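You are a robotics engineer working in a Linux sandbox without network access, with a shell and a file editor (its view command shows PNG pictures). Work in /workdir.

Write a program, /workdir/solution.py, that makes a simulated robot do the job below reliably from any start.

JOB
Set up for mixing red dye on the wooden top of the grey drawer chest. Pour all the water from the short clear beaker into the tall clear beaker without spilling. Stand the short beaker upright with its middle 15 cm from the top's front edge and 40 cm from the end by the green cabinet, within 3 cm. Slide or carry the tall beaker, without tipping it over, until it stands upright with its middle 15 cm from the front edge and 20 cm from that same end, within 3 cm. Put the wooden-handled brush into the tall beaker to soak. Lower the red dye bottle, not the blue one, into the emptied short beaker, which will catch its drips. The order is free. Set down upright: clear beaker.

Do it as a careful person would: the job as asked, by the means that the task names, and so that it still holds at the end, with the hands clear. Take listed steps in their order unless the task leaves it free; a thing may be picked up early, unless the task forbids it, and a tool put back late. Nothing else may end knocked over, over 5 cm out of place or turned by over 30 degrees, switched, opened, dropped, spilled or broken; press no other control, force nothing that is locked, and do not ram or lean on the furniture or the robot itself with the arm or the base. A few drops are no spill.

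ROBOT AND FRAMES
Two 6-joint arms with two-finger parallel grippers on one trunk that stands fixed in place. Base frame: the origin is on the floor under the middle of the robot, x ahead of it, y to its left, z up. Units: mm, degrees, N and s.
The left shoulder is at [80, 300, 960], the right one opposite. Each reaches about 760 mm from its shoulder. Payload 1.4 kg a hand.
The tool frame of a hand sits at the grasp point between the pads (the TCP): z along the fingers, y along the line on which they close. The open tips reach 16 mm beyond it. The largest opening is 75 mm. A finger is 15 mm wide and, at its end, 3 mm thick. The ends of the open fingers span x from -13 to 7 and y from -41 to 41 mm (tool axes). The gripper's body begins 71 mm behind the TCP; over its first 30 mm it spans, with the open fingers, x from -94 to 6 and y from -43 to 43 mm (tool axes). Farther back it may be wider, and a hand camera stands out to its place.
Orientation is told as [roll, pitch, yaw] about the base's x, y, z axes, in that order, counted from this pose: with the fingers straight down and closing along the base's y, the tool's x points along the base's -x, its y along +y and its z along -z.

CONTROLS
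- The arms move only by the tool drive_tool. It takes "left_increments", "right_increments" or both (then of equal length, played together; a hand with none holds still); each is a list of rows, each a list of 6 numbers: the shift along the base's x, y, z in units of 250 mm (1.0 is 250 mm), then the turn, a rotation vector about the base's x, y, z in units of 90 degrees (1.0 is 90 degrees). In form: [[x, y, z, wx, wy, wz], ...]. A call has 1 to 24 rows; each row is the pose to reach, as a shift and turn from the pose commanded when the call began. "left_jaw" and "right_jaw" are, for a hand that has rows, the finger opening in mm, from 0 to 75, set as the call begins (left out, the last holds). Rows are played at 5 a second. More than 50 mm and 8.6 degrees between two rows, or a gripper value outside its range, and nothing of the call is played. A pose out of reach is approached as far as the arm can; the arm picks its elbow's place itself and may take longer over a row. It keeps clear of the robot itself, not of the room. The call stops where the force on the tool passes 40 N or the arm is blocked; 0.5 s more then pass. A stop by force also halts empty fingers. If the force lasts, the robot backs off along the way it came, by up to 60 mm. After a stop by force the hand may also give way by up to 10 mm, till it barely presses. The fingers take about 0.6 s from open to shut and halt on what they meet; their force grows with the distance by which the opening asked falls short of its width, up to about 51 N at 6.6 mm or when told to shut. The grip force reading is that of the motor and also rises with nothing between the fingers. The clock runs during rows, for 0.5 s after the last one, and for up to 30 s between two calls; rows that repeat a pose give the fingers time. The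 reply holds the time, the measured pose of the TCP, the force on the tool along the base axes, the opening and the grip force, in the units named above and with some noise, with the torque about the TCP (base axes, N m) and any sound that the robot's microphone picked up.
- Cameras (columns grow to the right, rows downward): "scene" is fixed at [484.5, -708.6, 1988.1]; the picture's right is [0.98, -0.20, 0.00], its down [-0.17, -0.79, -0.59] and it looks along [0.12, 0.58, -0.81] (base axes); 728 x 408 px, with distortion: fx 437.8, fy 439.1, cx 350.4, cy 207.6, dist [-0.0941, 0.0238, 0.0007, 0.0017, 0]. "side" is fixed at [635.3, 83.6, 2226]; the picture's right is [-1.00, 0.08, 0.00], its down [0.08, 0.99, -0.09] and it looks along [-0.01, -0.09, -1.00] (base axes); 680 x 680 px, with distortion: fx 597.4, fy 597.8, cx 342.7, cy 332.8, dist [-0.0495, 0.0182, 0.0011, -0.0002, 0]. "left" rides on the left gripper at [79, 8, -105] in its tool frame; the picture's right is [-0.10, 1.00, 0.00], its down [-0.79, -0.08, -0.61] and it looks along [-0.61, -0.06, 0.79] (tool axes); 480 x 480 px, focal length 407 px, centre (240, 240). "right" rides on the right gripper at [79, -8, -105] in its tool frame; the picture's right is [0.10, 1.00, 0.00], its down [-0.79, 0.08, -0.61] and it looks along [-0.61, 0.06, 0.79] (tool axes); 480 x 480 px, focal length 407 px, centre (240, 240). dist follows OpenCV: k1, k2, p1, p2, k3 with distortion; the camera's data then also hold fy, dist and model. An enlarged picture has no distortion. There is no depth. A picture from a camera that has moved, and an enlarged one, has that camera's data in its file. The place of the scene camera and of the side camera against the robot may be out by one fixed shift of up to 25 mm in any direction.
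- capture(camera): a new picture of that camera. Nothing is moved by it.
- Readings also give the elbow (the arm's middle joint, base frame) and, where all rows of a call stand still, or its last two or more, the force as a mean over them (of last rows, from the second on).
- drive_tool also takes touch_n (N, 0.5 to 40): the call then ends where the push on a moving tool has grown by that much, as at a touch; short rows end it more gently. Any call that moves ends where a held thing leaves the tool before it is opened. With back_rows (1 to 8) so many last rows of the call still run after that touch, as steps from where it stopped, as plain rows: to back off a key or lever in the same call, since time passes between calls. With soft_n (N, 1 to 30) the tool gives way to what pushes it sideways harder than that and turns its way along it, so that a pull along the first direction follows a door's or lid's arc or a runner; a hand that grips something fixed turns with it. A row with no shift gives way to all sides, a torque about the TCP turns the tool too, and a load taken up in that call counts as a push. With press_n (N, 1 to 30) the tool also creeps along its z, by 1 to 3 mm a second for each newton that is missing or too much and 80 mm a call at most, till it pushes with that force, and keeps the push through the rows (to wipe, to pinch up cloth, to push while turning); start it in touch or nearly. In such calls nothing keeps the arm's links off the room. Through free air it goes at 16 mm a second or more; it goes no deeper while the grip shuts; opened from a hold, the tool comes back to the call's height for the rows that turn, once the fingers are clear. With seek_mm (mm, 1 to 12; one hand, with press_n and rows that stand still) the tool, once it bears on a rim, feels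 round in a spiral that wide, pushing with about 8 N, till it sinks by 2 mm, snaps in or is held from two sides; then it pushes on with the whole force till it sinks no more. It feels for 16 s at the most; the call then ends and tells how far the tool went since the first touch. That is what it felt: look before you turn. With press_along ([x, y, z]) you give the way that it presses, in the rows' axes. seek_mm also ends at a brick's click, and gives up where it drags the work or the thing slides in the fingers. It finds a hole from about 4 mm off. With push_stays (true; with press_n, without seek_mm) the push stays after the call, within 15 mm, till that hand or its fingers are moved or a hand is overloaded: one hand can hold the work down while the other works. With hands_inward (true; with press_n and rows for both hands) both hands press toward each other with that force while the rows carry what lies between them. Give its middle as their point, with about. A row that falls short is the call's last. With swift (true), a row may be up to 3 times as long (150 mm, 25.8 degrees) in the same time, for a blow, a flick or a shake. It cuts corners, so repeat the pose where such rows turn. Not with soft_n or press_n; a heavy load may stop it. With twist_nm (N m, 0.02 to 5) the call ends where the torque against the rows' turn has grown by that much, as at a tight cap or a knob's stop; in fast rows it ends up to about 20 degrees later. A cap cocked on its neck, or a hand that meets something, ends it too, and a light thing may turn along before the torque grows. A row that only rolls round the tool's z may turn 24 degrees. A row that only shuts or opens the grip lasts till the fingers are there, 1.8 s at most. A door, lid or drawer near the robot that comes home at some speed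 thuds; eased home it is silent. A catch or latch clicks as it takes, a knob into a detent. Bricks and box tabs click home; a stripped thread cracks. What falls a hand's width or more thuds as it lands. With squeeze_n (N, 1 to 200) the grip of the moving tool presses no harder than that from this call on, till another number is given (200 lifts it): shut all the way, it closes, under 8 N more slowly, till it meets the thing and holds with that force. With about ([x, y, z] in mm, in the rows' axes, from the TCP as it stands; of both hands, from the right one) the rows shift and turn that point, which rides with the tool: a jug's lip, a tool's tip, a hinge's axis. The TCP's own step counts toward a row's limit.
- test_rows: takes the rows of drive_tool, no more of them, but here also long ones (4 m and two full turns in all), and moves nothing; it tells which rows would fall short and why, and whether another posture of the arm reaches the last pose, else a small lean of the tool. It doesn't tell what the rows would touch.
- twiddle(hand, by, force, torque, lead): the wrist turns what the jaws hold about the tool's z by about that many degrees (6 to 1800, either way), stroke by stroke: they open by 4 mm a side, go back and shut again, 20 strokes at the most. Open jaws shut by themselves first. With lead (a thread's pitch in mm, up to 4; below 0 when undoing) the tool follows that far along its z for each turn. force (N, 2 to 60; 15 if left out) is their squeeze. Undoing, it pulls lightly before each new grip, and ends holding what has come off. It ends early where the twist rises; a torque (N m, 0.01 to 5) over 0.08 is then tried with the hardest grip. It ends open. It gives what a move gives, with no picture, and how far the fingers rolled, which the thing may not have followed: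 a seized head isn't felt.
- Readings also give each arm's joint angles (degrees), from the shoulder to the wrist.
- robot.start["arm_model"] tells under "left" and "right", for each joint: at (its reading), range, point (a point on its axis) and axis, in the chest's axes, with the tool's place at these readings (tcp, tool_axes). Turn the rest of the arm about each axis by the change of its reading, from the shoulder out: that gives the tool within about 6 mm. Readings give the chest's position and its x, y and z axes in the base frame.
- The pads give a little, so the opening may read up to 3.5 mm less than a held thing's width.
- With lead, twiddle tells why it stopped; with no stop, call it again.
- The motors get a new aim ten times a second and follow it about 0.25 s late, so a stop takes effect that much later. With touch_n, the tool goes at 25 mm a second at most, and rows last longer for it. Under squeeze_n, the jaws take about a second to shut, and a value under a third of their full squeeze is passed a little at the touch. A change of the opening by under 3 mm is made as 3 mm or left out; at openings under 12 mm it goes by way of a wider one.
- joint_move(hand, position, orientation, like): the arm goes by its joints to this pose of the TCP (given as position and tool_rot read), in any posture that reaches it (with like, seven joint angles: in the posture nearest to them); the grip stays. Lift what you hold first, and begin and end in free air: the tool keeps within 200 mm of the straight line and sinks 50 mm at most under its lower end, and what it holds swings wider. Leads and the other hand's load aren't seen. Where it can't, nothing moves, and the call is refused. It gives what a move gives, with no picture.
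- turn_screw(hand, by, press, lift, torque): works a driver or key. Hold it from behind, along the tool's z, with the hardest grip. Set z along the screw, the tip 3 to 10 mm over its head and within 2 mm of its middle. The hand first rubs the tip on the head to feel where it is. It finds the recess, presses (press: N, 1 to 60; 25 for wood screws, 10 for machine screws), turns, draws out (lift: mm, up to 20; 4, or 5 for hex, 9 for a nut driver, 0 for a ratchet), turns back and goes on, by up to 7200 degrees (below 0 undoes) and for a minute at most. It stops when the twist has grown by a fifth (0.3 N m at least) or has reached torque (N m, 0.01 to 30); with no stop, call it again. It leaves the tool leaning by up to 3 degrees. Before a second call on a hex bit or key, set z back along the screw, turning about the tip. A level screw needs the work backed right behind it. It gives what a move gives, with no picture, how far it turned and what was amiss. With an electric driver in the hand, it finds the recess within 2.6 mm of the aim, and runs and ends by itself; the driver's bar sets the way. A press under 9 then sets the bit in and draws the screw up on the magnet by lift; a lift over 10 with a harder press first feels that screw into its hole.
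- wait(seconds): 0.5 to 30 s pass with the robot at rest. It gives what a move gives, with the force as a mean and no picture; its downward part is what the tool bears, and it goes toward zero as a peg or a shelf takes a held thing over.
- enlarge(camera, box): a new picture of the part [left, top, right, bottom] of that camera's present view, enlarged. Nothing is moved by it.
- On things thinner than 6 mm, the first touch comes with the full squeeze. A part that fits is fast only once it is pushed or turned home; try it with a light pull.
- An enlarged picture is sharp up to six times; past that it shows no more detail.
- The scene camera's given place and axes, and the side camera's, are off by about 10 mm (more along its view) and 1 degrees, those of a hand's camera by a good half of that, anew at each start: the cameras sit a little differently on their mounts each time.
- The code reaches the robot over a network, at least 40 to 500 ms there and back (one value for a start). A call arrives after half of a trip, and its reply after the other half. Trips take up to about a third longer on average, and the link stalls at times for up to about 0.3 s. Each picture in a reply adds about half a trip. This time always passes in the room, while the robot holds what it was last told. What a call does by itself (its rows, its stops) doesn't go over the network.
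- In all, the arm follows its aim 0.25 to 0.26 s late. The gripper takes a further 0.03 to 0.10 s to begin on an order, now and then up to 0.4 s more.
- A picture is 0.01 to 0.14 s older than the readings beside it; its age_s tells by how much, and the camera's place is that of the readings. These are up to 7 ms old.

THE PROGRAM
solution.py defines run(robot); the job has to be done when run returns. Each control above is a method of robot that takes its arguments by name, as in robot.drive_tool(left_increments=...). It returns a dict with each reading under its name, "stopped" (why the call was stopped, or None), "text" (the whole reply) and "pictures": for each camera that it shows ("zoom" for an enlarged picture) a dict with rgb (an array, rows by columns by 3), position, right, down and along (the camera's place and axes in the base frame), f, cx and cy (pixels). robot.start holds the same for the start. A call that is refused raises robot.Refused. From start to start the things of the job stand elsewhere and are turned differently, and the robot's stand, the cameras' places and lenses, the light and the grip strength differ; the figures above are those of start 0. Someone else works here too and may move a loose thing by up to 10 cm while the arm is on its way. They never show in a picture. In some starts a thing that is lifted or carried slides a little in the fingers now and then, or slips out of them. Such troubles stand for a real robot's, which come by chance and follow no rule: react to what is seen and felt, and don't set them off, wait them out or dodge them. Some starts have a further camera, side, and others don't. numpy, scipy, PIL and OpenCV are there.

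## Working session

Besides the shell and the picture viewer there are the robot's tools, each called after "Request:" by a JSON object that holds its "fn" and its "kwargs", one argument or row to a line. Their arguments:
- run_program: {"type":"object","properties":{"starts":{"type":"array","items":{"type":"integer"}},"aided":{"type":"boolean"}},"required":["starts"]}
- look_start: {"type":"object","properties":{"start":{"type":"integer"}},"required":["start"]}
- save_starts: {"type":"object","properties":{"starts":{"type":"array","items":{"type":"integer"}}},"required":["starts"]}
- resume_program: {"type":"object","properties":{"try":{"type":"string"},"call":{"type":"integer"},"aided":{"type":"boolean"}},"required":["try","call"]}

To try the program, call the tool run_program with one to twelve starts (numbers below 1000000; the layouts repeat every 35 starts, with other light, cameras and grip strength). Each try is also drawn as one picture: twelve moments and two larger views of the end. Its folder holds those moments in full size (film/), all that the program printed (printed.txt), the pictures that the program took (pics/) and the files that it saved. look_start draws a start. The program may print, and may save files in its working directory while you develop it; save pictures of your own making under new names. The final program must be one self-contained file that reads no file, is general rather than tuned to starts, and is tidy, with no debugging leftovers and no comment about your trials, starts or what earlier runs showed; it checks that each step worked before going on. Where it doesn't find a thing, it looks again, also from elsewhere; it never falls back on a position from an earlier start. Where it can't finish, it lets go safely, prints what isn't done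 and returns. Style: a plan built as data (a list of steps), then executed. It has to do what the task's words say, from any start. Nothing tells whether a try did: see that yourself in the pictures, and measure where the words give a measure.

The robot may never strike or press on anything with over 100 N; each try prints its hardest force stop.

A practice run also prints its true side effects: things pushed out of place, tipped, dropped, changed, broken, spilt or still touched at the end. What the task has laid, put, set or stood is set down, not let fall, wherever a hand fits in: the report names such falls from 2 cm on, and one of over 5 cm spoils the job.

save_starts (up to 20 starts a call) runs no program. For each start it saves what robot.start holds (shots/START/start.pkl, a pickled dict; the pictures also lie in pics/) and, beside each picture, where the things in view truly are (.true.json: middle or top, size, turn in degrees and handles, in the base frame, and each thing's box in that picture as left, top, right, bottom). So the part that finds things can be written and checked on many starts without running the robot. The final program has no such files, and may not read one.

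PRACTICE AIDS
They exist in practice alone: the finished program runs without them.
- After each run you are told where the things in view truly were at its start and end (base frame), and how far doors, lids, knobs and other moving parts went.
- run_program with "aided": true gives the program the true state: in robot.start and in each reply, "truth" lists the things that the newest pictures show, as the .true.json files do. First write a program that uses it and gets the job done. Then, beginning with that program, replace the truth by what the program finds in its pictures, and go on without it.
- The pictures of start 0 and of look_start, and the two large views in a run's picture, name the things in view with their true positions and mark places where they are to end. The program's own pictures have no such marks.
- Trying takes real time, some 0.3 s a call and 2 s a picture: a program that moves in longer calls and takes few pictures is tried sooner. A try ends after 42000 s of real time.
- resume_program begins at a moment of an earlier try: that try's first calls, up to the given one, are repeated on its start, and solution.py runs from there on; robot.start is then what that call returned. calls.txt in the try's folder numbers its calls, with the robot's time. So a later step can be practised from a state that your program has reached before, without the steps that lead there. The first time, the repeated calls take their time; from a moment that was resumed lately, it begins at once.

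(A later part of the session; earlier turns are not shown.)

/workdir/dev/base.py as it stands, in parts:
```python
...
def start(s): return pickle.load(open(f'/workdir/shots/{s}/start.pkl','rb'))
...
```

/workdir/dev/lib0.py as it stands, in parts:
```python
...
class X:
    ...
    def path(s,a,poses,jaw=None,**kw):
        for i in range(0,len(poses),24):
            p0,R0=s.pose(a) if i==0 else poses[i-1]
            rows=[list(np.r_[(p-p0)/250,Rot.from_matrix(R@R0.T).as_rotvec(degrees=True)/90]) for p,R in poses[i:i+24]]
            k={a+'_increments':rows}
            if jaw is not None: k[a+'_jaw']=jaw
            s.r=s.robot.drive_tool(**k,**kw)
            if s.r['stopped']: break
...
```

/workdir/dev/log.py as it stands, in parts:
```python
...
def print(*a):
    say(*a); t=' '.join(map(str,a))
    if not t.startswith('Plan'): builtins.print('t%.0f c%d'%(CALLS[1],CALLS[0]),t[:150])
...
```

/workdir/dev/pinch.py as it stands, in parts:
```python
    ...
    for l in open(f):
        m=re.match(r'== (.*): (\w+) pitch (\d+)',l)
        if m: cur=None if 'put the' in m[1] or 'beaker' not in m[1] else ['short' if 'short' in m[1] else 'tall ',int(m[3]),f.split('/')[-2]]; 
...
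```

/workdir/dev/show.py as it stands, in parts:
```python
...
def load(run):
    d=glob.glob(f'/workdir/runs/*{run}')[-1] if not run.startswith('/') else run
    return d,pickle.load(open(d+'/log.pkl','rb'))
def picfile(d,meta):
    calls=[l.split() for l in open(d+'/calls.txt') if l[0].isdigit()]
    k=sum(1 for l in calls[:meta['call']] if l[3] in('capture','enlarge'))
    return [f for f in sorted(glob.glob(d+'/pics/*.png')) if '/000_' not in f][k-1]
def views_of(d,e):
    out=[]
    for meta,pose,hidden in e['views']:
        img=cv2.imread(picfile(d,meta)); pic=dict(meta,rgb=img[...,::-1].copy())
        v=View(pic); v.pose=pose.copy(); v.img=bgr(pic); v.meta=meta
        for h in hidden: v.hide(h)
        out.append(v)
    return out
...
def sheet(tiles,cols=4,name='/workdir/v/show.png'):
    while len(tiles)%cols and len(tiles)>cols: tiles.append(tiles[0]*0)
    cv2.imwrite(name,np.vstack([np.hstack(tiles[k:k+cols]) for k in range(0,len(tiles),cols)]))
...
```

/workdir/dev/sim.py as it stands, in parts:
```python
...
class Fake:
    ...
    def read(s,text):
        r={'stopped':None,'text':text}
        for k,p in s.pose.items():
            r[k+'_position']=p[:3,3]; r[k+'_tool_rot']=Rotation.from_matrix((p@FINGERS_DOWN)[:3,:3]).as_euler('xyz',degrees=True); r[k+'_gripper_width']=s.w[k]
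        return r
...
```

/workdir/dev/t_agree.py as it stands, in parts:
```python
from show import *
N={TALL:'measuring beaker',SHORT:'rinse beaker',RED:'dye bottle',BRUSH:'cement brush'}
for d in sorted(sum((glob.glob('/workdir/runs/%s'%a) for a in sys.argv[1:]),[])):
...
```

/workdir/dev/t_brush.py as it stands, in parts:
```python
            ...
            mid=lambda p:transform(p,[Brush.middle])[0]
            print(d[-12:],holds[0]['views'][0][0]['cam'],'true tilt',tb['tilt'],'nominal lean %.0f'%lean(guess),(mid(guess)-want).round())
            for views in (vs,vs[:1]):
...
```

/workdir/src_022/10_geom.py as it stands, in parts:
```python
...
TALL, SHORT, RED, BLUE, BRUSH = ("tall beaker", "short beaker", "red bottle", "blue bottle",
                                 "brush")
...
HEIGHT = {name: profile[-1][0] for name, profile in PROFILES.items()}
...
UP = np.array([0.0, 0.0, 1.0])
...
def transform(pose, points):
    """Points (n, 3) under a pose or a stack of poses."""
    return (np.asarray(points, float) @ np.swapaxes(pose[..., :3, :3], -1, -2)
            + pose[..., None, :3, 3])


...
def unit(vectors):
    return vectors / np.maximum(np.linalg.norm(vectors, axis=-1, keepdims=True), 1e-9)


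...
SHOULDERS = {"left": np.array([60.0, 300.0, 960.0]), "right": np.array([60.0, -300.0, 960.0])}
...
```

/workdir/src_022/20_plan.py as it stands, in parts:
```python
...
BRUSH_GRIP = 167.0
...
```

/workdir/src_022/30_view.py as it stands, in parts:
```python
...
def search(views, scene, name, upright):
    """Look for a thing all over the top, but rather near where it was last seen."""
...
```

View /workdir/v/show.png

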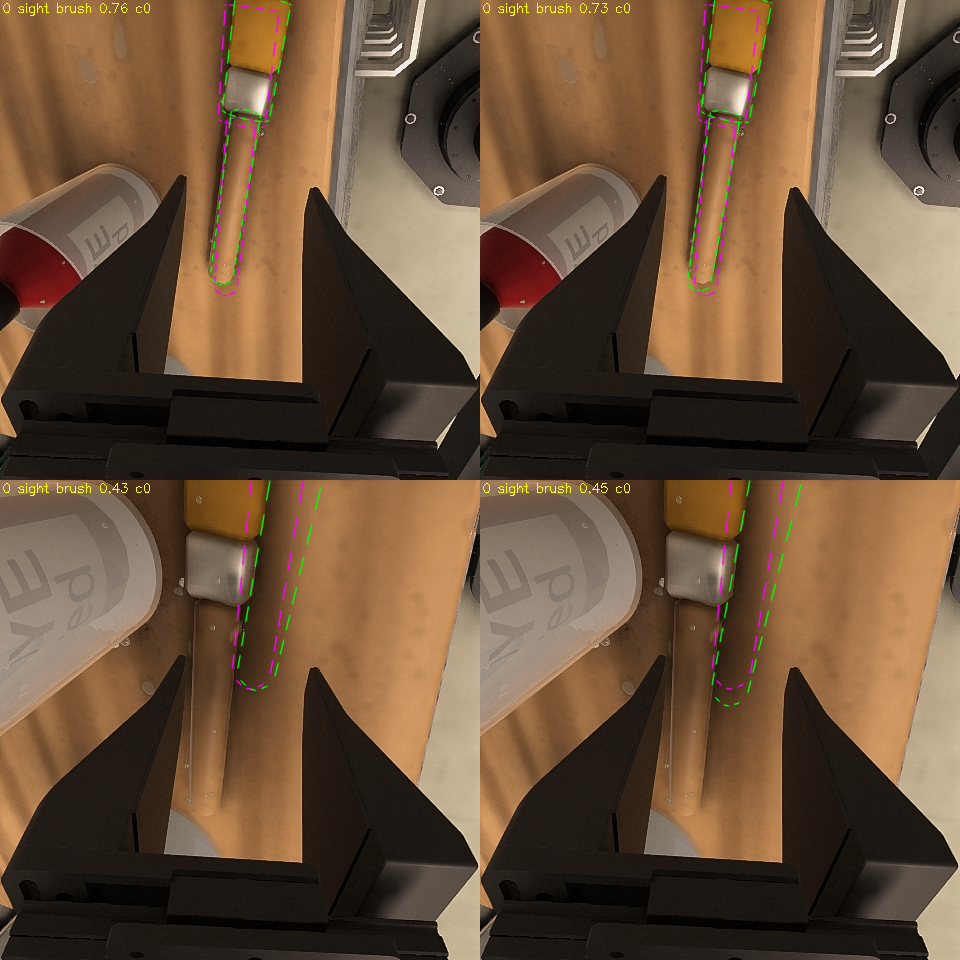

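```bash
cd /workdir/dev; cat > t_near.py <<'E'
from show import *
import collections
R=collections.defaultdict(list)
for d in sorted(glob.glob('/workdir/runs/01[89]*')+glob.glob('/workdir/runs/02[013-9]*')):
    if not os.path.exists(d+'/log.pkl'): continue
    _,L=load(d); by={}
    for i,e in enumerate(L):
        if e['who'] in('look','sight'): by.setdefault(e['views'][0][0]['call'],[]).append(e)
    for c,es in by.items():
        e=max(es,key=lambda e:e['match']-.12*(e is not es[0])); hover=es[0]['spread'][0]<6
        k=BRUSH_GRIP if e['name']==BRUSH else HEIGHT[e['name']]
        dd=np.linalg.norm(transform(e['pose'],[(0,0,k)])-transform(e['guess'],[(0,0,k)]))
        R[e['name'],hover].append((round(float(e['match']),2),int(dd),d[-12:].replace('_start',':').strip('/')))
for k,v in sorted(R.items()):
    print(k,len(v),'low',*['%.2f/%d@%s'%x for x in sorted(v)[:7]],'\n      far',*['%.2f/%d@%s'%x for x in sorted(v,key=lambda x:-x[1])[:6]])
E
python3 t_near.py; cd ..; grep -v "^      \|inside" runs/023_start401/log.txt | grep -A62 "== stand the tall" | head -90 | cut -c1-150
```

```text
('brush', False) 56 low 0.63/5@018:95 0.67/10@018:99 0.70/14@020:133 0.72/4@021:122 0.72/8@019:97 0.72/12@021:137 0.74/11@019:86 
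      far 0.75/29@023:401 0.81/28@021:122 0.77/27@023:404 0.79/23@020:137 0.85/22@020:128 0.84/19@023:403
('brush', True) 56 low 0.61/42@021:137 0.67/4@021:122 0.70/3@018:82 0.73/7@023:404 0.73/13@019:101 0.75/6@020:138 0.76/5@018:80 
      far 0.61/42@021:137 0.89/16@019:86 0.90/14@023:403 0.73/13@019:101 0.92/13@021:122 0.78/13@021:139
('red bottle', False) 58 low 0.73/21@019:101 0.74/4@018:80 0.74/7@020:116 0.74/11@019:83 0.76/4@018:80 0.78/5@019:83 0.78/6@020:138 
      far 0.85/28@021:125 0.86/26@019:90 0.91/24@023:405 0.88/22@021:122 0.83/22@023:401 0.86/21@018:90
('red bottle', True) 58 low 0.66/4@018:80 0.66/8@018:77 0.68/4@020:137 0.68/5@019:97 0.69/5@020:116 0.69/6@018:80 0.70/4@018:92 
      far 0.71/11@019:90 0.72/9@018:90 0.80/9@019:87 0.79/9@021:125 0.66/8@018:77 0.76/8@019:87
('short beaker', False) 60 low 0.11/16@018:86 0.15/16@018:86 0.17/19@018:86 0.18/6@018:86 0.19/12@018:86 0.27/11@020:90 0.55/7@019:75 
      far 0.70/43@021:137 0.71/30@018:90 0.71/29@023:405 0.73/27@021:125 0.79/26@018:90 0.72/25@019:90
('short beaker', True) 54 low 0.44/26@021:137 0.50/10@019:87 0.57/5@018:92 0.60/4@021:135 0.62/2@019:75 0.63/6@020:88 0.66/2@018:101 
      far 0.44/26@021:137 0.76/15@018:90 0.78/11@018:90 0.71/11@019:96 0.50/10@019:87 0.75/9@018:96
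('tall beaker', False) 82 low 0.58/23@021:107 0.59/19@019:75 0.60/22@020:107 0.63/12@018:77 0.63/13@020:138 0.63/29@020:88 0.64/10@018:96 
      far 0.72/32@021:107 0.63/29@020:88 0.75/28@019:90 0.69/27@018:101 0.67/27@018:86 0.68/27@023:405
('tall beaker', True) 81 low 0.07/3@018:80 0.08/8@019:90 0.20/6@019:90 0.33/12@019:87 0.45/4@018:96 0.55/4@020:133 0.55/4@021:125 
      far 0.67/16@019:101 0.56/16@020:90 0.63/15@023:405 0.84/14@019:90 0.61/13@018:90 0.33/12@019:87
== stand the tall beaker at its place: left pitch 64 cost 25
    59 sight tall beaker m 0.78/0.49 [-4.1, -4.0, -10.8, 3.6, 0.2, -0.0]
  realign [ -3.6 -11.8  -1.8]
== stand the tall beaker at its place: left pitch 64 cost 30
  settle left t207 c83 [557, -75, 1094] err [0, 0, 0, 0, 0, 0] lead [-1, -4, -8, 1, 1, 0] w 40.0
    60 sight tall beaker m 0.86/0.28 [4.9, 7.3, -3.5, 0.5, 0.8, -0.0]
  settle left t216 c89 [570, -70, 1055] err [0, -1, -5, 0, 0, 0] lead [-1, 0, 4, 0, -1, 0] w 40.0
  set_jaw left t218 c90 [571, -70, 1056] err [1, -1, -4, 0, 0, 0] lead [0, 0, 0, 0, 0, 0] w 8.1
    61 check_hold tall beaker m 0.75/0.29 [-0.5, 2.1, 7.5, 0.4, -1.0, -0.0]
  hold: lean 4.5 w 8.1 tcp in thing [ -3.2  45.3 137.1] err [1, -1, -4, 0, 0, 0]
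  realign [0.  0.  1.2]
  settle left t223 c93 [571, -70, 1072] err [0, 0, 0, 0, 0, 0] lead [2, -2, -1, 0, 0, 0] w 7.8
    62 check_hold tall beaker m 0.70/0.29 [3.9, -0.3, 0.2, 0.6, -0.6, -0.0]
  hold: lean 5.1 w 7.8 tcp in thing [ -6.5  45.1 136.3] err [0, 0, 0, 0, 0, 0]
    63 find_load tall beaker m 0.76/0.92 [-5.5, -11.4, 3.0, -4.8, -1.7, -0.4]
    64 find_load tall beaker m 0.83/0.85 [-3.7, -11.9, 0.4, -4.3, -0.1, -1.3]
  realign [5.5 6.5 0. ]
  load: lean 1.8 level -0.6
  settle left t234 c99 [482, -60, 1071] err [0, 0, -1, 0, 0, 0] lead [0, -2, 14, -2, -1, 0] w 7.4
  settle left t241 c101 [473, 304, 1072] err [-3, 0, 1, 0, 0, 0] lead [0, 1, 1, 0, 0, -1] w 7.4
    69 check_hold tall beaker m 0.81/0.29 [-4.5, 3.5, -4.0, 2.8, 1.9, -0.7]
  hold: lean 3.2 w 7.4 tcp in thing [ -4.   44.9 138.2] err [-3, 0, 1, 0, 0, 0]
    70 find_load tall beaker m 0.68/0.90 [6.8, 1.4, 1.9, -3.2, -3.4, 0.5]
    71 find_load tall beaker m 0.66/0.91 [5.4, -3.3, 5.5, -3.0, -3.5, 0.7]
    72 find_load tall beaker m 0.80/0.89 [8.7, -1.2, 2.1, -2.7, -2.1, -0.5]
  realign [-4.8 -3.   0. ]
  load: lean 0.8 level -0.6
  settle left t251 c108 [473, 300, 1074] err [0, 0, 2, 0, 0, 0] lead [3, -1, 0, 0, 0, 0] w 7.1
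  sink 15->-5 left t260 c114 [477, 300, 1055] err [4, 0, 12, 0, -2, 0] lead [3, -1, 0, 0, 0, 0] w 7.1
  set_jaw left t263 c115 [476, 300, 1052] err [3, 0, 9, 0, -2, 0] lead [3, -1, 0, 0, 0, 0] w 40.0
  settle left t266 c116 [468, 301, 1088] err [0, 0, 0, 0, 0, 0] lead [0, 0, 0, 0, 0, 0] w 40.0
  realign [0.  0.  0.6]
Setback: the tall beaker did not end at its place
  realign [0. 0. 0.]
Plan: stand the tall beaker at its place; pour the water and stand the short beaker at its place; put the red bottle into the short beaker; put the br
== stand the tall beaker at its place: left pitch 40 cost 12
    93 sight tall beaker m 0.88/0.52 [-8.1, 0.7, -10.7, 2.4, 0.6, -0.0]
  realign [-6.6 -5.2 -3.5]
== stand the tall beaker at its place: left pitch 37 cost 12
  settle left t291 c127 [468, 201, 1097] err [0, 0, 0, 0, 0, 0] lead [1, 1, -6, 0, 1, 0] w 40.0
    94 sight tall beaker m 0.81/0.42 [-2.1, 10.0, -2.1, -0.9, 0.8, -0.0]
  settle left t297 c130 [474, 211, 1044] err [0, 0, -2, 0, 0, 0] lead [1, 0, -3, 0, 1, 0] w 40.0
  set_jaw left t299 c131 [474, 211, 1044] err [0, 1, -2, 0, 0, 0] lead [0, 0, 0, 0, 0, 0] w 5.0
    95 check_hold tall beaker m 0.69/0.38 [-0.6, -1.0, 6.2, -1.4, 0.8, -0.1]
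    96 check_hold tall beaker m 0.72/0.37 [-0.2, -1.1, 5.9, -2.0, 1.0, 0.8]
    97 check_hold tall beaker m 0.72/0.35 [-2.0, -0.4, 5.9, -2.2, 1.1, -0.6]
  hold: lean 2.4 w 5.0 tcp in thing [  0.   45.8 128. ] err [0, 1, -2, 0, 0, 0]
  realign [-0.  -0.  -0.2]
  settle left t302 c133 [472, 212, 1058] err [-2, 1, -1, 0, 0, 0] lead [0, 0, 0, 0, 0, 0] w 5.0
    98 check_hold tall beaker m 0.70/0.37 [-0.7, 0.2, 0.4, -0.5, 0.8, 0.3]
  hold: lean 3.2 w 5.0 tcp in thing [  0.2  45.1 128.3] err [-2, 1, -1, 0, 0, 0]
    99 find_load tall beaker m 0.83/0.93 [3.3, -11.1, -0.5, -1.6, -3.2, 0.6]
    100 find_load tall beaker m 0.84/0.86 [4.9, -12.5, 1.8, -1.5, -1.6, 1.9]
  realign [-1.7 10.2 -0. ]
  load: lean 2.2 level -3.7
  settle left t312 c138 [468, 305, 1056] err [0, 0, -4, 0, 1, 0] lead [0, 0, 5, 0, -1, 1] w 5.0
    105 check_hold tall beaker m 0.69/0.36 [-2.8, 0.8, -0.6, 0.7, 2.0, -0.3]
    106 check_hold tall beaker m 0.67/0.35 [-3.9, 1.1, 0.1, 1.1, 2.3, 1.9]
    107 check_hold tall beaker m 0.66/0.36 [-4.5, 1.3, 0.0, 1.2, 2.1, 1.1]
  hold: lean 2.8 w 5.0 tcp in thing [  1.1  45.  128.6] err [0, 0, -4, 0, 1, 0]
    108 find_load tall beaker m 0.70/0.90 [2.5, -0.4, 1.5, -1.3, -3.0, -0.1]
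    109 find_load tall beaker m 0.70/0.90 [2.2, -1.8, 2.6, -1.3, -2.9, 0.3]
    110 find_load tall beaker m 0.83/0.81 [5.4, 0.6, 1.3, -1.0, -1.6, -0.6]
  realign [-2.  -1.2 -0. ]
  load: lean 0.5 level -3.7
  settle left t319 c143 [467, 304, 1059] err [-1, 1, -1, 0, 0, 0] lead [0, -1, 7, 0, -1, 1] w 4.7
  sink 15->1 left t329 c149 [466, 304, 1045] err [-2, 1, 15, 0, -2, 0] lead [0, -1, 7, 0, -1, 1] w 4.7
  set_jaw left t331 c150 [466, 304, 1042] err [-1, 1, 12, 0, -2, 0] lead [0, -1, 7, 0, -1, 1] w 39.7
  settle left t334 c151 [456, 305, 1094] err [0, 1, 1, 0, -1, 0] lead [0, 0, 0, 0, 0, 0] w 39.7
  realign [0.  0.  3.7]
== pour the water and stand the short beaker at its place: left pitch 46 cost 17
    125 sight short beaker m 0.69/0.80 [2.5, -1.6, -10.9, 2.3, 1.4, -0.0]
    126 sight short beaker m 0.69/0.80 [4.2, -2.6, -11.3, 2.3, 2.2, 0.0]
  realign [ 5.  -5.8 -2.5]
== pour the water and stand the short beaker at its place: left pitch 46 cost 18
  settle left t355 c160 [548, 38, 1050] err [0, -1, 0, 0, 0, 0] lead [-1, -4, -4, 1, 1, 0] w 36.9
    127 sight short beaker m 0.89/0.48 [0.8, 7.2, -1.9, 0.6, -0.6, -0.0]
  settle left t362 c164 [554, 43, 1003] err [0, -1, -2, 0, 0, 0] lead [2, 2, 6, 0, -1, 0] w 36.9
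  set_jaw left t364 c165 [556, 44, 1006] err [1, 1, 1, 0, -1, 0] lead [0, 0, 0, 0, 0, 0] w 6.8
    128 check_hold short beaker m 0.68/0.70 [0.8, -1.6, 0.5, -0.5, -0.2, 0.3]
    129 check_hold short beaker m 0.67/0.69 [0.8, -2.0, 0.2, 0.6, -0.3, 1.2]
    130 check_hold short beaker m 0.68/0.69 [-0.2, -1.5, 0.3, 0.4, -0.3, -0.8]
  hold: lean 2.2 w 6.8 tcp in thing [ -3.  -35.6  88.6] err [1, 1, 1, 0, -1, 0]
  realign [-0.  -0.  -0.6]
  settle left t369 c168 [555, 45, 1018] err [-1, 1, -1, 0, 0, 0] lead [6, -3, 9, -1, -1, 0] w 6.5
    131 check_hold short beaker m 0.66/0.69 [0.3, -0.4, -0.1, 0.4, 0.1, 0.2]
    132 check_hold short beaker m 0.66/0.69 [0.0, -0.4, -0.2, 0.4, 0.0, -0.2]
    133 check_hold short beaker m 0.66/0.69 [-0.3, -0.1, -0.0, 0.5, 0.4, 1.6]
  hold: lean 2.7 w 6.5 tcp in thing [ -3.6 -35.2  88.8] err [-1, 1, -1, 0, 0, 0]
    134 find_load short beaker m 0.73/0.68 [-6.1, -7.2, -1.8, -2.9, -1.0, 0.0]
```

```bash
cd /workdir; grep -v "^      \|inside" runs/023_start405/log.txt | head -75 | cut -c1-190; grep -v "^      \|inside" runs/023_start403/log.txt | grep -B24 "Setback" | cut -c1-150
```

```text
    0 tie_to_fingers fingers m 0.80/1.93 [9.1, -4.1, -7.1, 0.3, -0.3, 0.1]
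   !! [5, 7.9] None ['right hand out of reach, approached as far as the arm can: row 8 (row 8: joint 4 at its end (1 is at the shoulder); short by 10.0 mm and 0.0 degrees)']
    1 tie_to_fingers fingers m 0.73/1.86 [9.3, 5.7, -13.7, 0.0, -0.3, -0.4]
    2 find_top top m 0.86/0.87 [248.9, 156.8, -10.3, -0.5, 0.7, 39.2]
    3 find_top top m 0.86/0.87 [-0.2, -0.3, 0.3, -0.0, -0.0, -0.0]
    4 find_top top m 0.81/1.00 [257.6, 157.6, 1.0, -0.4, -0.5, 38.2]
    5 find_top top m 0.81/1.00 [0.2, -0.3, -0.3, 0.0, 0.0, -0.0]
  realign [0. 0. 0.]
Plan: stand the tall beaker at its place; pour the water and stand the short beaker at its place; put the red bottle into the short beaker; put the brush into the tall beaker
== stand the tall beaker at its place: left pitch 72 cost 74
    16 sight tall beaker m 0.68/0.49 [-8.4, -10.0, -19.7, -1.3, 4.8, 0.0]
    17 sight tall beaker m 0.68/0.49 [-8.4, -10.0, -19.8, -1.4, 4.7, -0.0]
  realign [ 1.  -7.3 -8.5]
== stand the tall beaker at its place: left pitch 74 cost 81
  settle left t39 c18 [664, 12, 1086] err [-1, 0, 1, 0, 0, 0] lead [2, 0, -5, 0, 0, 0] w 40.0
    18 sight tall beaker m 0.44/0.21 [3.6, -3.9, -0.6, 0.4, 0.4, -0.0]
    19 sight tall beaker m 0.67/0.24 [6.6, -0.8, 7.1, -3.9, -9.4, 0.0]
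  settle left t45 c22 [664, 10, 1062] err [0, -1, 0, 0, 0, 0] lead [1, -2, -10, 0, 0, 0] w 40.0
  set_jaw left t47 c23 [664, 10, 1061] err [0, -1, 0, 0, 0, 0] lead [0, 0, 0, 0, 0, 0] w 0.0
  set_jaw left t49 c24 [664, 9, 1062] err [0, -1, 0, 0, -1, 0] lead [0, 0, 0, 0, 0, 0] w 24.0
  settle left t51 c26 [664, 10, 1059] err [1, 0, 2, 0, -1, 0] lead [-1, 1, -2, 0, 1, 0] w 24.0
  set_jaw left t53 c27 [665, 10, 1060] err [2, -1, 3, 0, -1, 0] lead [-1, 1, -2, 0, 1, 0] w 0.0
  set_jaw left t55 c28 [665, 10, 1060] err [1, -1, 2, 0, -1, 0] lead [-1, 1, -2, 0, 1, 0] w 24.0
  settle left t57 c29 [665, 10, 1053] err [1, 0, -1, 0, 0, 0] lead [-1, 1, -2, 0, 1, 0] w 24.0
  set_jaw left t59 c30 [665, 10, 1052] err [1, 0, -2, 0, 0, 0] lead [-1, 1, -2, 0, 1, 0] w 0.0
Setback: the fingers missed the tall beaker
  set_jaw left t61 c31 [664, 10, 1051] err [1, 0, -2, 0, 0, 0] lead [-1, 1, -2, 0, 1, 0] w 40.0
  settle left t64 c33 [654, 17, 1086] err [-1, -1, 2, 0, 0, 0] lead [-2, 4, 24, -1, -1, 0] w 40.0
  settle left t67 c35 [636, 34, 1104] err [-1, 1, -4, 0, 1, 0] lead [-4, 5, 14, 0, -1, 0] w 40.0
  realign [0.  0.  8.5]
Plan: stand the tall beaker at its place; pour the water and stand the short beaker at its place; put the red bottle into the short beaker; put the brush into the tall beaker
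== stand the tall beaker at its place: left pitch 74 cost 78
    35 sight tall beaker m 0.68/0.40 [1.9, 4.8, -25.4, -0.9, 4.2, -0.0]
    36 sight tall beaker m 0.71/0.40 [6.4, 2.9, -24.6, -0.4, 5.4, -0.0]
  realign [ 10.8   6.6 -12.4]
== stand the tall beaker at its place: left pitch 76 cost 101
  settle left t97 c47 [714, 99, 1080] err [0, 0, 1, 0, 0, 0] lead [0, 3, 4, 0, 0, 0] w 40.0
    37 sight tall beaker m 0.63/0.19 [-4.3, -13.5, 6.1, 0.5, 0.5, 0.0]
    38 sight tall beaker m 0.63/0.22 [9.0, -17.2, 8.0, 1.0, 1.1, 0.0]
  settle left t106 c53 [718, 84, 1058] err [1, 1, -5, 0, 0, 0] lead [-3, 1, 16, 0, -2, 0] w 40.0
  set_jaw left t108 c54 [718, 84, 1059] err [1, 0, -4, 0, 0, 0] lead [0, 0, 0, 0, 0, 0] w 6.2
    39 check_hold tall beaker m 0.61/0.20 [-6.8, -3.2, 9.3, -2.7, 0.3, -1.1]
    40 check_hold tall beaker m 0.70/0.21 [-14.5, -2.5, 6.1, -2.6, -1.4, -2.5]
    41 check_hold tall beaker m 0.70/0.21 [-16.2, -1.6, 5.1, -1.5, -2.3, -2.3]
  hold: lean 5.6 w 6.2 tcp in thing [-15.   46.  142.2] err [1, 0, -4, 0, 0, 0]
  realign [0.  0.  9.4]
  settle left t116 c60 [716, 84, 1081] err [-2, 0, 7, 0, 0, 0] lead [0, 2, 11, 0, -1, 0] w 5.8
    42 check_hold tall beaker m 0.62/0.20 [2.5, -0.1, -1.0, 0.2, -1.0, 0.3]
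    43 check_hold tall beaker m 0.69/0.21 [-6.8, 0.9, -4.5, 0.7, -2.7, -2.3]
    44 check_hold tall beaker m 0.69/0.21 [-6.5, 1.3, -4.7, 1.1, -2.8, -0.3]
  hold: lean 4.6 w 5.8 tcp in thing [-16.3  46.1 142.9] err [-2, 0, 7, 0, 0, 0]
    45 find_load tall beaker m 0.80/0.92 [10.8, 12.4, -0.3, 1.9, -6.4, 0.8]
    46 find_load tall beaker m 0.77/0.68 [13.7, 17.5, -4.5, 2.1, -5.5, 3.0]
  realign [ -4.9 -12.    0. ]
  load: lean 2.6 level -3.1
  settle left t125 c65 [571, 129, 1074] err [-1, 1, -2, 0, 0, 0] lead [0, 1, 6, -1, -1, 1] w 5.8
  settle left t129 c67 [531, 197, 1074] err [-1, 0, -1, 0, 0, 0] lead [1, 2, 2, 0, 0, 0] w 5.8
  settle left t131 c68 [507, 258, 1077] err [0, 0, 2, 0, 0, 0] lead [1, 2, 2, 0, 0, 0] w 5.8
  settle left t134 c70 [511, 285, 1075] err [1, 0, 0, 0, 0, 0] lead [5, 3, 2, 0, 0, 0] w 5.8
  settle left t138 c72 [499, 351, 1078] err [1, 1, 3, 0, 0, 0] lead [0, 4, 2, 0, 0, 1] w 5.8
    51 check_hold tall beaker m 0.66/0.20 [-10.0, -1.9, -1.4, -0.9, 3.5, -1.1]
    52 check_hold tall beaker m 0.70/0.21 [-14.9, -2.3, -3.0, -1.1, 3.2, -0.9]
    53 check_hold tall beaker m 0.71/0.21 [-14.8, -2.6, -2.8, -1.3, 3.0, -2.7]
  hold: lean 3.4 w 5.8 tcp in thing [-10.5  46.9 144.5] err [1, 1, 3, 0, 0, 0]
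    54 find_load tall beaker m 0.75/0.91 [-4.7, -2.6, 1.1, 1.8, -4.9, -0.8]
    55 find_load tall beaker m 0.80/0.68 [-4.9, -8.4, -1.7, 2.4, -4.2, -2.2]
  realign [10.1  7.7 -0. ]
  load: lean 1.7 level -3.1
  settle left t145 c77 [513, 359, 1076] err [-1, 0, 0, 0, 0, 0] lead [5, 3, 2, 0, 0, 0] w 5.8
  sink 15->-6 left t156 c85 [519, 360, 1055] err [5, 1, 19, 0, -3, 0] lead [5, 3, 2, 0, 0, 0] w 5.8
  set_jaw left t158 c86 [518, 360, 1052] err [4, 1, 16, 0, -3, 0] lead [5, 3, 2, 0, 0, 0] w 39.8
  settle left t161 c87 [509, 358, 1081] err [0, -2, -2, 0, 0, 0] lead [0, 0, 0, 0, 0, 0] w 39.8
  realign [0.  0.  3.1]
== pour the water and stand the short beaker at its place: left pitch 52 cost 26
    70 sight short beaker m 0.71/0.50 [-18.7, 7.1, -22.8, -2.3, 3.5, -0.0]
== put the brush into the tall beaker: right pitch 105 cost 22
    150 sight brush m 0.82/0.80 [-9.5, 6.6, 1.1, -0.3, 1.1, -5.7]
  realign [-10.4  -0.3  -0.3]
== put the brush into the tall beaker: right pitch 105 cost 19
  settle right t351 c215 [497, -100, 975] err [1, -1, 0, 0, 0, -1] lead [1, -2, -11, 0, 2, 0] w 44.5
    151 sight brush m 0.79/0.08 [8.6, -0.4, -0.0, -0.5, 0.8, -0.1]
  settle right t359 c221 [513, -96, 941] err [0, 0, 8, 0, 0, 0] lead [1, -1, -23, 0, 3, 0] w 44.5
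  set_jaw right t361 c222 [512, -102, 940] err [-1, -5, 6, -1, 0, 0] lead [0, 0, 0, 0, 0, 0] w 17.0
  hold: lean 92.0 w 17.0 tcp in thing [ -6.8   0.  165.2] err [-1, -5, 6, -1, 0, 0]
  realign [0.  0.  5.1]
  settle right t366 c226 [511, -102, 964] err [-1, 0, -1, 0, 0, 0] lead [-3, 3, 20, 1, -2, 0] w 17.0
  hold: lean 92.3 w 17.0 tcp in thing [ -6.8   0.  165.2] err [-1, 0, -1, 0, 0, 0]
    152 find_load brush m 0.87/0.58 [-10.2, -8.9, 2.1, -0.7, 6.7, 3.9]
  realign [9.2 4.2 5.9]
  load: lean 98.6 level 10.7
  settle right t373 c231 [460, -39, 1048] err [-3, 1, 0, 0, 0, 1] lead [5, 0, 24, 1, -4, -2] w 17.0
  settle right t380 c235 [513, 78, 1250] err [-2, 0, 2, 0, 0, 0] lead [-6, 0, 20, 1, -2, 0] w 17.0
  settle right t384 c237 [523, 147, 1307] err [-1, 2, 0, 0, 0, 0] lead [-2, 3, 14, 0, -2, 1] w 17.0
  settle right t388 c240 [493, 229, 1274] err [-1, 1, 3, 1, 0, 0] lead [-2, 4, 12, 1, -1, 1] w 17.0
  hold: lean 0.6 w 17.0 tcp in thing [ -6.8   0.  165.2] err [-1, 1, 3, 1, 0, 0]
  realign [ 0. -0.  0.]
  load: lean 0.6 level 10.7
  settle right t394 c247 [490, 226, 1274] err [-1, -1, 3, 0, 0, 0] lead [-5, -4, 28, 2, -2, 0] w 17.0
  sink 171->151 right t400 c251 [486, 219, 1254] err [-5, -8, 31, 3, -3, 0] lead [-5, -4, 28, 2, -2, 0] w 17.0
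Setback: the brush met the rim of the tall beaker
```

```bash
cd /workdir/dev; cat > t_hang.py <<'E'
from show import *
tiles=[]
for d in sorted(glob.glob('/workdir/runs/02[13]*')):
    _,L=load(d); txt=open(d+'/log.txt').read()
    calls=[l.split() for l in open(d+'/calls.txt') if l[0].isdigit()]
    for m in re.finditer(r'sink 171->(-?\d+) \w+ t\d+ c(\d+)',txt):
        ks=[i+1 for i,l in enumerate(calls[:int(m[2])]) if l[3]=='enlarge'][-(1 if '021' in d else 2):]
        es=[e for e in L if e['views'][0][0]['call'] in ks or e['views'][-1][0]['call'] in ks]
        n=sum(e['who']=='find_load' for e in es); T=[t for e in es for mm,_,_ in e['views'] for t in mm['truth']]
        g=lambda k:([ (t['centre'],t.get('tilt')) for t in T if t['name']==k] or [None])[0]
        print(d[-12:],m[1],n,g('cement brush'),g('measuring beaker'))
        if n==0:
            e=[e for e in es if len(e['views'])==len(ks)][0]
            for v in views_of(d,e):
                im=v.img.copy(); c,_=cv2.findContours((v.cover<1e5).astype(np.uint8),cv2.RETR_LIST,cv2.CHAIN_APPROX_NONE); cv2.drawContours(im,c,-1,(0,255,0),1)
                s=430/max(im.shape[:2]); im=cv2.resize(im,None,fx=s,fy=s,interpolation=cv2.INTER_AREA)[:430,:430]; t=np.zeros((430,430,3),np.uint8); t[:im.shape[0],:im.shape[1]]=im
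                cv2.putText(t,d[-12:]+' '+m[1],(2,12),0,.45,(0,255,255),1); tiles.append(t)
sheet(tiles,3)
E
python3 t_hang.py
```

```text
021_start107 -5 2 ([464.0, 266.0, 1195.0], 89) ([453.0, 277.0, 995.0], 0)
021_start109 -2 2 ([493.0, 427.0, 1193.0], 91) ([499.0, 424.0, 995.0], 0)
021_start122 -3 2 ([452.0, 485.0, 1207.0], 93) ([463.0, 473.0, 995.0], 0)
021_start125 -16 2 ([507.0, 318.0, 1205.0], 93) ([516.0, 314.0, 995.0], 0)
021_start128 -3 2 ([524.0, 281.0, 1189.0], 99) ([510.0, 288.0, 995.0], 0)
021_start135 143 0 ([506.0, 268.0, 1187.0], 101) ([485.0, 279.0, 995.0], 0)
021_start135 -0 0 ([486.0, 271.0, 1188.0], 90) ([486.0, 279.0, 995.0], 0)
021_start139 7 2 ([487.0, 270.0, 1170.0], 88) ([491.0, 286.0, 995.0], 0)
023_start401 -1 4 ([464.0, 259.0, 1181.0], 95) ([465.0, 258.0, 995.0], 0)
023_start403 151 0 ([514.0, 247.0, 1181.0], 98) ([484.0, 229.0, 995.0], 0)
023_start403 2 0 ([493.0, 227.0, 1187.0], 90) ([484.0, 229.0, 995.0], 0)
023_start404 -2 2 ([608.0, -303.0, 1181.0], 98) ([597.0, -300.0, 995.0], 0)
023_start405 -19 4 ([515.0, 315.0, 1202.0], 90) ([516.0, 313.0, 995.0], 0)
023_start407 -3 4 ([485.0, 104.0, 1192.0], 96) ([485.0, 86.0, 995.0], 0)
```

View /workdir/v/show.png

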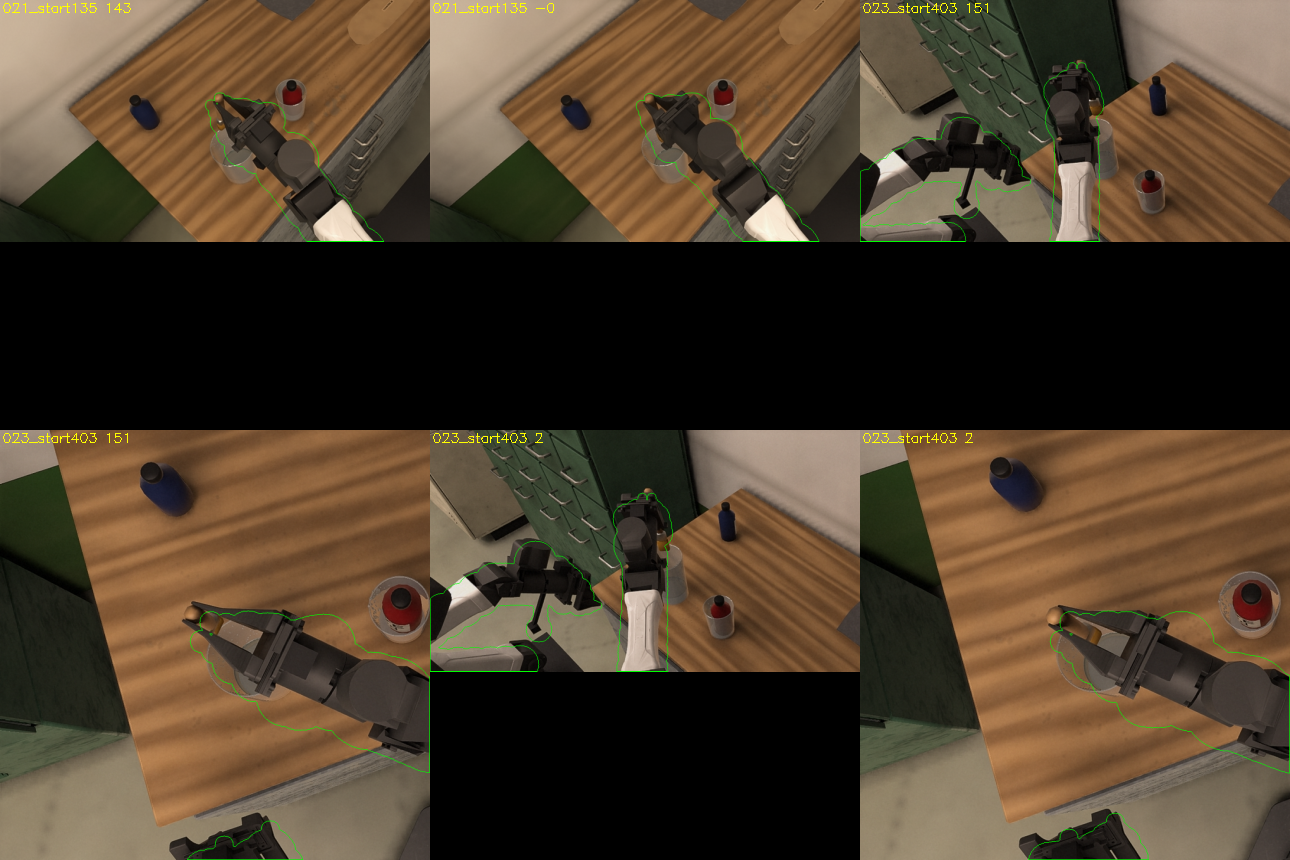

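```bash
cd /workdir/dev; cat > t_hang2.py <<'E'
from show import *
np.set_printoptions(suppress=True)
first=True
for d in sorted(glob.glob('/workdir/runs/019*')+glob.glob('/workdir/runs/02[013]*')):
    _,L=load(d); txt=open(d+'/log.txt').read()
    calls=[l.split() for l in open(d+'/calls.txt') if l[0].isdigit()]
    TR={}
    for e in L:
        for mm,_,_ in e['views']:
            for t in mm['truth'] or []:
                if t['name']=='cement brush': TR[mm['call']]=t
    for m in re.finditer(r'sink 171->(-?\d+) (\w+) t\d+ c(\d+)',txt):
        seg=txt[txt.rindex('== ',0,m.start()):m.start()]
        pitch=re.search(r'pitch (\d+)',seg)[1]; leans=re.findall(r'load: lean ([\d.]+)',seg)
        st=[]
        for h in re.finditer(r'  hold: lean ([\d.]+)',seg):
            s=re.findall(r'(?:settle|set_jaw) \w+ t\d+ c(\d+) (\[.*?\]) err (\[.*?\])',seg[:h.start()])[-1]; st.append((int(s[0]),np.array(eval(s[1])),float(h[1]),eval(s[2])))
        def tr(c): return ([TR[k] for k in (c+1,c+2) if k in TR] or [None])[0]
        a,b=tr(st[1][0]),tr(st[2][0])
        if first and b: print(a,b); first=False
        if not a or not b: continue
        out=unit((st[2][1]-SHOULDERS[m[2]])*[1,1,0]); off=np.array(b['centre'])-st[2][1]
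        print(d[-12:],m[2][0],'p',pitch,'press',st[0][3][2],'lift est',leans[0],'true tilt',a['tilt'],'dz %.0f'%(a['centre'][2]-st[1][1][2]),'| over: model',st[2][2],'true',b['tilt']-90,'centre ahead %.0f aside %.0f'%(off@out,off@np.cross(UP,out)),'realigns',re.findall(r'realign (\[.*?\])',seg)[-2:],m[1])
E
python3 t_hang2.py | sed 's/  */ /g'
```

```text
{'name': 'cement brush', 'centre': [368.0, 144.0, 954.0], 'size': [188.0, 28.0, 16.0], 'yaw': 78.0, 'tilt': 2, 'foot_top_z': [945.0, 963.0]} {'name': 'cement brush', 'centre': [483.0, 281.0, 1190.0], 'size': [188.0, 28.0, 16.0], 'yaw': 179.0, 'tilt': 85, 'foot_top_z': [1095.0, 1284.0]}
019_start101 l p 85 press 0 lift est 87.3 true tilt 2 dz -20 | over: model 0.3 true -5 centre ahead 13 aside -4 realigns ['[-3.4 -2. -0.2]', '[ 5.2 -7.5 7. ]'] -5
/019_start71 l p 95 press 3 lift est 88.5 true tilt 1 dz -10 | over: model 0.9 true -2 centre ahead 9 aside 0 realigns ['[-2.7 -5. -1.2]', '[-6.7 11.9 18.2]'] 1
/019_start75 r p 100 press 3 lift est 98.5 true tilt 10 dz -7 | over: model 0.4 true 9 centre ahead 17 aside 6 realigns ['[ 7. -4.2 5.1]', '[ 0.6 -4.4 0.8]'] -2
/019_start77 l p 110 press 11 lift est 89.5 true tilt 22 dz -16 | over: model 0.4 true 2 centre ahead 17 aside -2 realigns ['[ 4. -1.2 3.7]', '[-12.1 8.3 -10.4]'] 3
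/019_start78 l p 95 press 0 lift est 90.7 true tilt 8 dz -13 | over: model 0.4 true 0 centre ahead 9 aside -2 realigns ['[-2.1 0.3 1.7]', '[ -3.5 9.8 -11.1]'] -5
/019_start83 l p 85 press -1 lift est 90.8 true tilt 11 dz -9 | over: model 1.2 true -1 centre ahead 3 aside -1 realigns ['[-1.1 1.2 4.5]', '[ 0.9 -5.5 4.8]'] -16
/019_start86 l p 95 press 9 lift est 87.1 true tilt 11 dz -5 | over: model 0.7 true 0 centre ahead -2 aside -1 realigns ['[ 8.8 -14.5 -4.7]', '[ 6.4 15.3 6.3]'] 0
/019_start87 l p 110 press 10 lift est 89.9 true tilt 19 dz -2 | over: model 0.4 true 2 centre ahead -6 aside 5 realigns ['[ 4.5 -1.4 -8. ]', '[15.4 -6.8 20.1]'] -21
/019_start88 r p 105 press 6 lift est 92.7 true tilt 8 dz -12 | over: model 0.3 true 1 centre ahead 16 aside -6 realigns ['[ 4.7 -2.2 6.4]', '[-18.3 8.4 -5.5]'] 9
/019_start90 l p 80 press -2 lift est 88.9 true tilt 4 dz -12 | over: model 0.4 true 1 centre ahead -1 aside 3 realigns ['[5.1 2.6 2.1]', '[ 12.4 -0.6 -15.7]'] -18
/019_start96 l p 110 press 6 lift est 89.3 true tilt 3 dz -8 | over: model 0.5 true 11 centre ahead 21 aside 0 realigns ['[ 5.2 5.4 -2.4]', '[-13. -18.9 -1.4]'] 5
/019_start97 l p 75 press -1 lift est 91.2 true tilt 0 dz -17 | over: model 0.8 true 2 centre ahead 13 aside -4 realigns ['[-1.3 -2.9 3. ]', '[0. 0. 0.]'] -20
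020_start111 l p 90 press 1 lift est 89.5 true tilt 7 dz -10 | over: model 0.3 true 0 centre ahead 10 aside 0 realigns ['[ 1. -1.7 -4. ]', '[2.6 5.1 3.8]'] 4
020_start116 l p 80 press 7 lift est 90.7 true tilt 9 dz -9 | over: model 0.4 true -1 centre ahead 6 aside -1 realigns ['[ 0.3 5.4 -0.9]', '[11.2 -0.5 5.8]'] 0
020_start128 l p 100 press 7 lift est 89.1 true tilt 14 dz -14 | over: model 0.5 true -1 centre ahead 3 aside 1 realigns ['[ 6.6 -5.8 -0.4]', '[ 5.3 -0.8 -6.6]'] -2
020_start133 l p 75 press 16 lift est 88.3 true tilt 15 dz -27 | over: model 0.1 true -5 centre ahead 13 aside 1 realigns ['[-4.2 3.6 3.1]', '[-7.8 -0.6 -3.5]'] -14
020_start135 l p 100 press 0 lift est 85.9 true tilt 11 dz -9 | over: model 0.9 true 9 centre ahead 27 aside -1 realigns ['[-3.4 5.9 -6.8]', '[ 0.1 -1.2 -1.8]'] 10
020_start137 l p 95 press 11 lift est 92.0 true tilt 8 dz -8 | over: model 0.2 true 3 centre ahead -1 aside 0 realigns ['[ 6.9 -0.6 5.6]', '[10.3 -0.9 2. ]'] -14
020_start138 l p 85 press -3 lift est 87.6 true tilt 0 dz -9 | over: model 0.3 true -2 centre ahead 5 aside 0 realigns ['[-4.9 2.6 -0.2]', '[-4.8 3.1 4.7]'] -7
020_start139 l p 95 press 1 lift est 87.1 true tilt 7 dz -9 | over: model 1.4 true -3 centre ahead 5 aside -1 realigns ['[-4.4 -1.7 -4.2]', '[-1.4 5.2 1.7]'] 5
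/020_start88 r p 105 press 5 lift est 97.0 true tilt 8 dz -12 | over: model 0.6 true 5 centre ahead 22 aside -8 realigns ['[ 2.7 -2. 7.6]', '[ -1.7 -15.8 6.5]'] -11
021_start107 l p 85 press 1 lift est 88.7 true tilt 7 dz -16 | over: model 0.8 true -1 centre ahead 13 aside -3 realigns ['[0. 0. 0.]', '[-10.4 -4.7 0.4]'] -5
021_start109 l p 90 press 3 lift est 90.5 true tilt 9 dz -10 | over: model 0.8 true 1 centre ahead 7 aside 1 realigns ['[0. 0. 0.]', '[ 5.4 -1.4 0. ]'] -2
021_start122 l p 100 press 6 lift est 90.0 true tilt 8 dz -6 | over: model 1.0 true 3 centre ahead -2 aside 8 realigns ['[-3.8 1.9 2. ]', '[ 10.2 -5.5 -15.1]'] -3
021_start125 l p 80 press 2 lift est 92.9 true tilt 9 dz -4 | over: model 0.4 true 3 centre ahead -3 aside 2 realigns ['[ 5.1 7.7 -3.5]', '[ 3.5 -0.1 -2.4]'] -16
021_start128 l p 95 press 9 lift est 89.9 true tilt 15 dz -11 | over: model 1.3 true 9 centre ahead 23 aside -1 realigns ['[-4.2 -8.2 0.7]', '[-1.3 1.4 2.4]'] -3
021_start135 l p 100 press 4 lift est 96.8 true tilt 8 dz -9 | over: model 0.4 true 11 centre ahead 28 aside -1 realigns ['[-0.8 -3. -2.1]', '[0. 0. 0.]'] 143
021_start135 l p 95 press 1 lift est 91.5 true tilt 0 dz -10 | over: model 1.3 true 0 centre ahead 6 aside -2 realigns ['[-2. 0.9 -1.2]', '[0. 0. 0.]'] -0
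021_start139 l p 85 press 11 lift est 87.2 true tilt 13 dz -9 | over: model 0.9 true -2 centre ahead 5 aside -1 realigns ['[-11.2 -8.8 -4.9]', '[ 1.4 9.1 12.1]'] 7
023_start401 l p 90 press 6 lift est 93.5 true tilt 16 dz -8 | over: model 0.9 true 5 centre ahead 5 aside -0 realigns ['[ 6.7 0.8 -8. ]', '[6.9 2.6 7.6]'] -1
023_start403 r p 105 press 6 lift est 98.6 true tilt 5 dz -11 | over: model 0.6 true 8 centre ahead 27 aside -5 realigns ['[9.2 4.2 5.9]', '[ 0. -0. 0.]'] 151
023_start403 r p 105 press 7 lift est 88.8 true tilt 7 dz -13 | over: model 4.3 true 0 centre ahead 18 aside -2 realigns ['[12.8 -3.8 8.1]', '[0. 0. 0.]'] 2
023_start404 r p 85 press 8 lift est 96.1 true tilt 4 dz -8 | over: model 0.7 true 8 centre ahead 17 aside 1 realigns ['[-2.7 -2. -3.2]', '[ 5.5 8.7 12.1]'] -2
023_start405 l p 80 press 4 lift est 88.9 true tilt 6 dz -10 | over: model 0.2 true 0 centre ahead -3 aside 5 realigns ['[11. 3.7 -3.9]', '[ 1.1 -1.6 -0.6]'] -19
023_start407 r p 90 press 6 lift est 96.0 true tilt 15 dz -7 | over: model 0.1 true 6 centre ahead 14 aside 8 realigns ['[-6. 6.1 -0.8]', '[ 5.2 -8.9 1.6]'] -3
```

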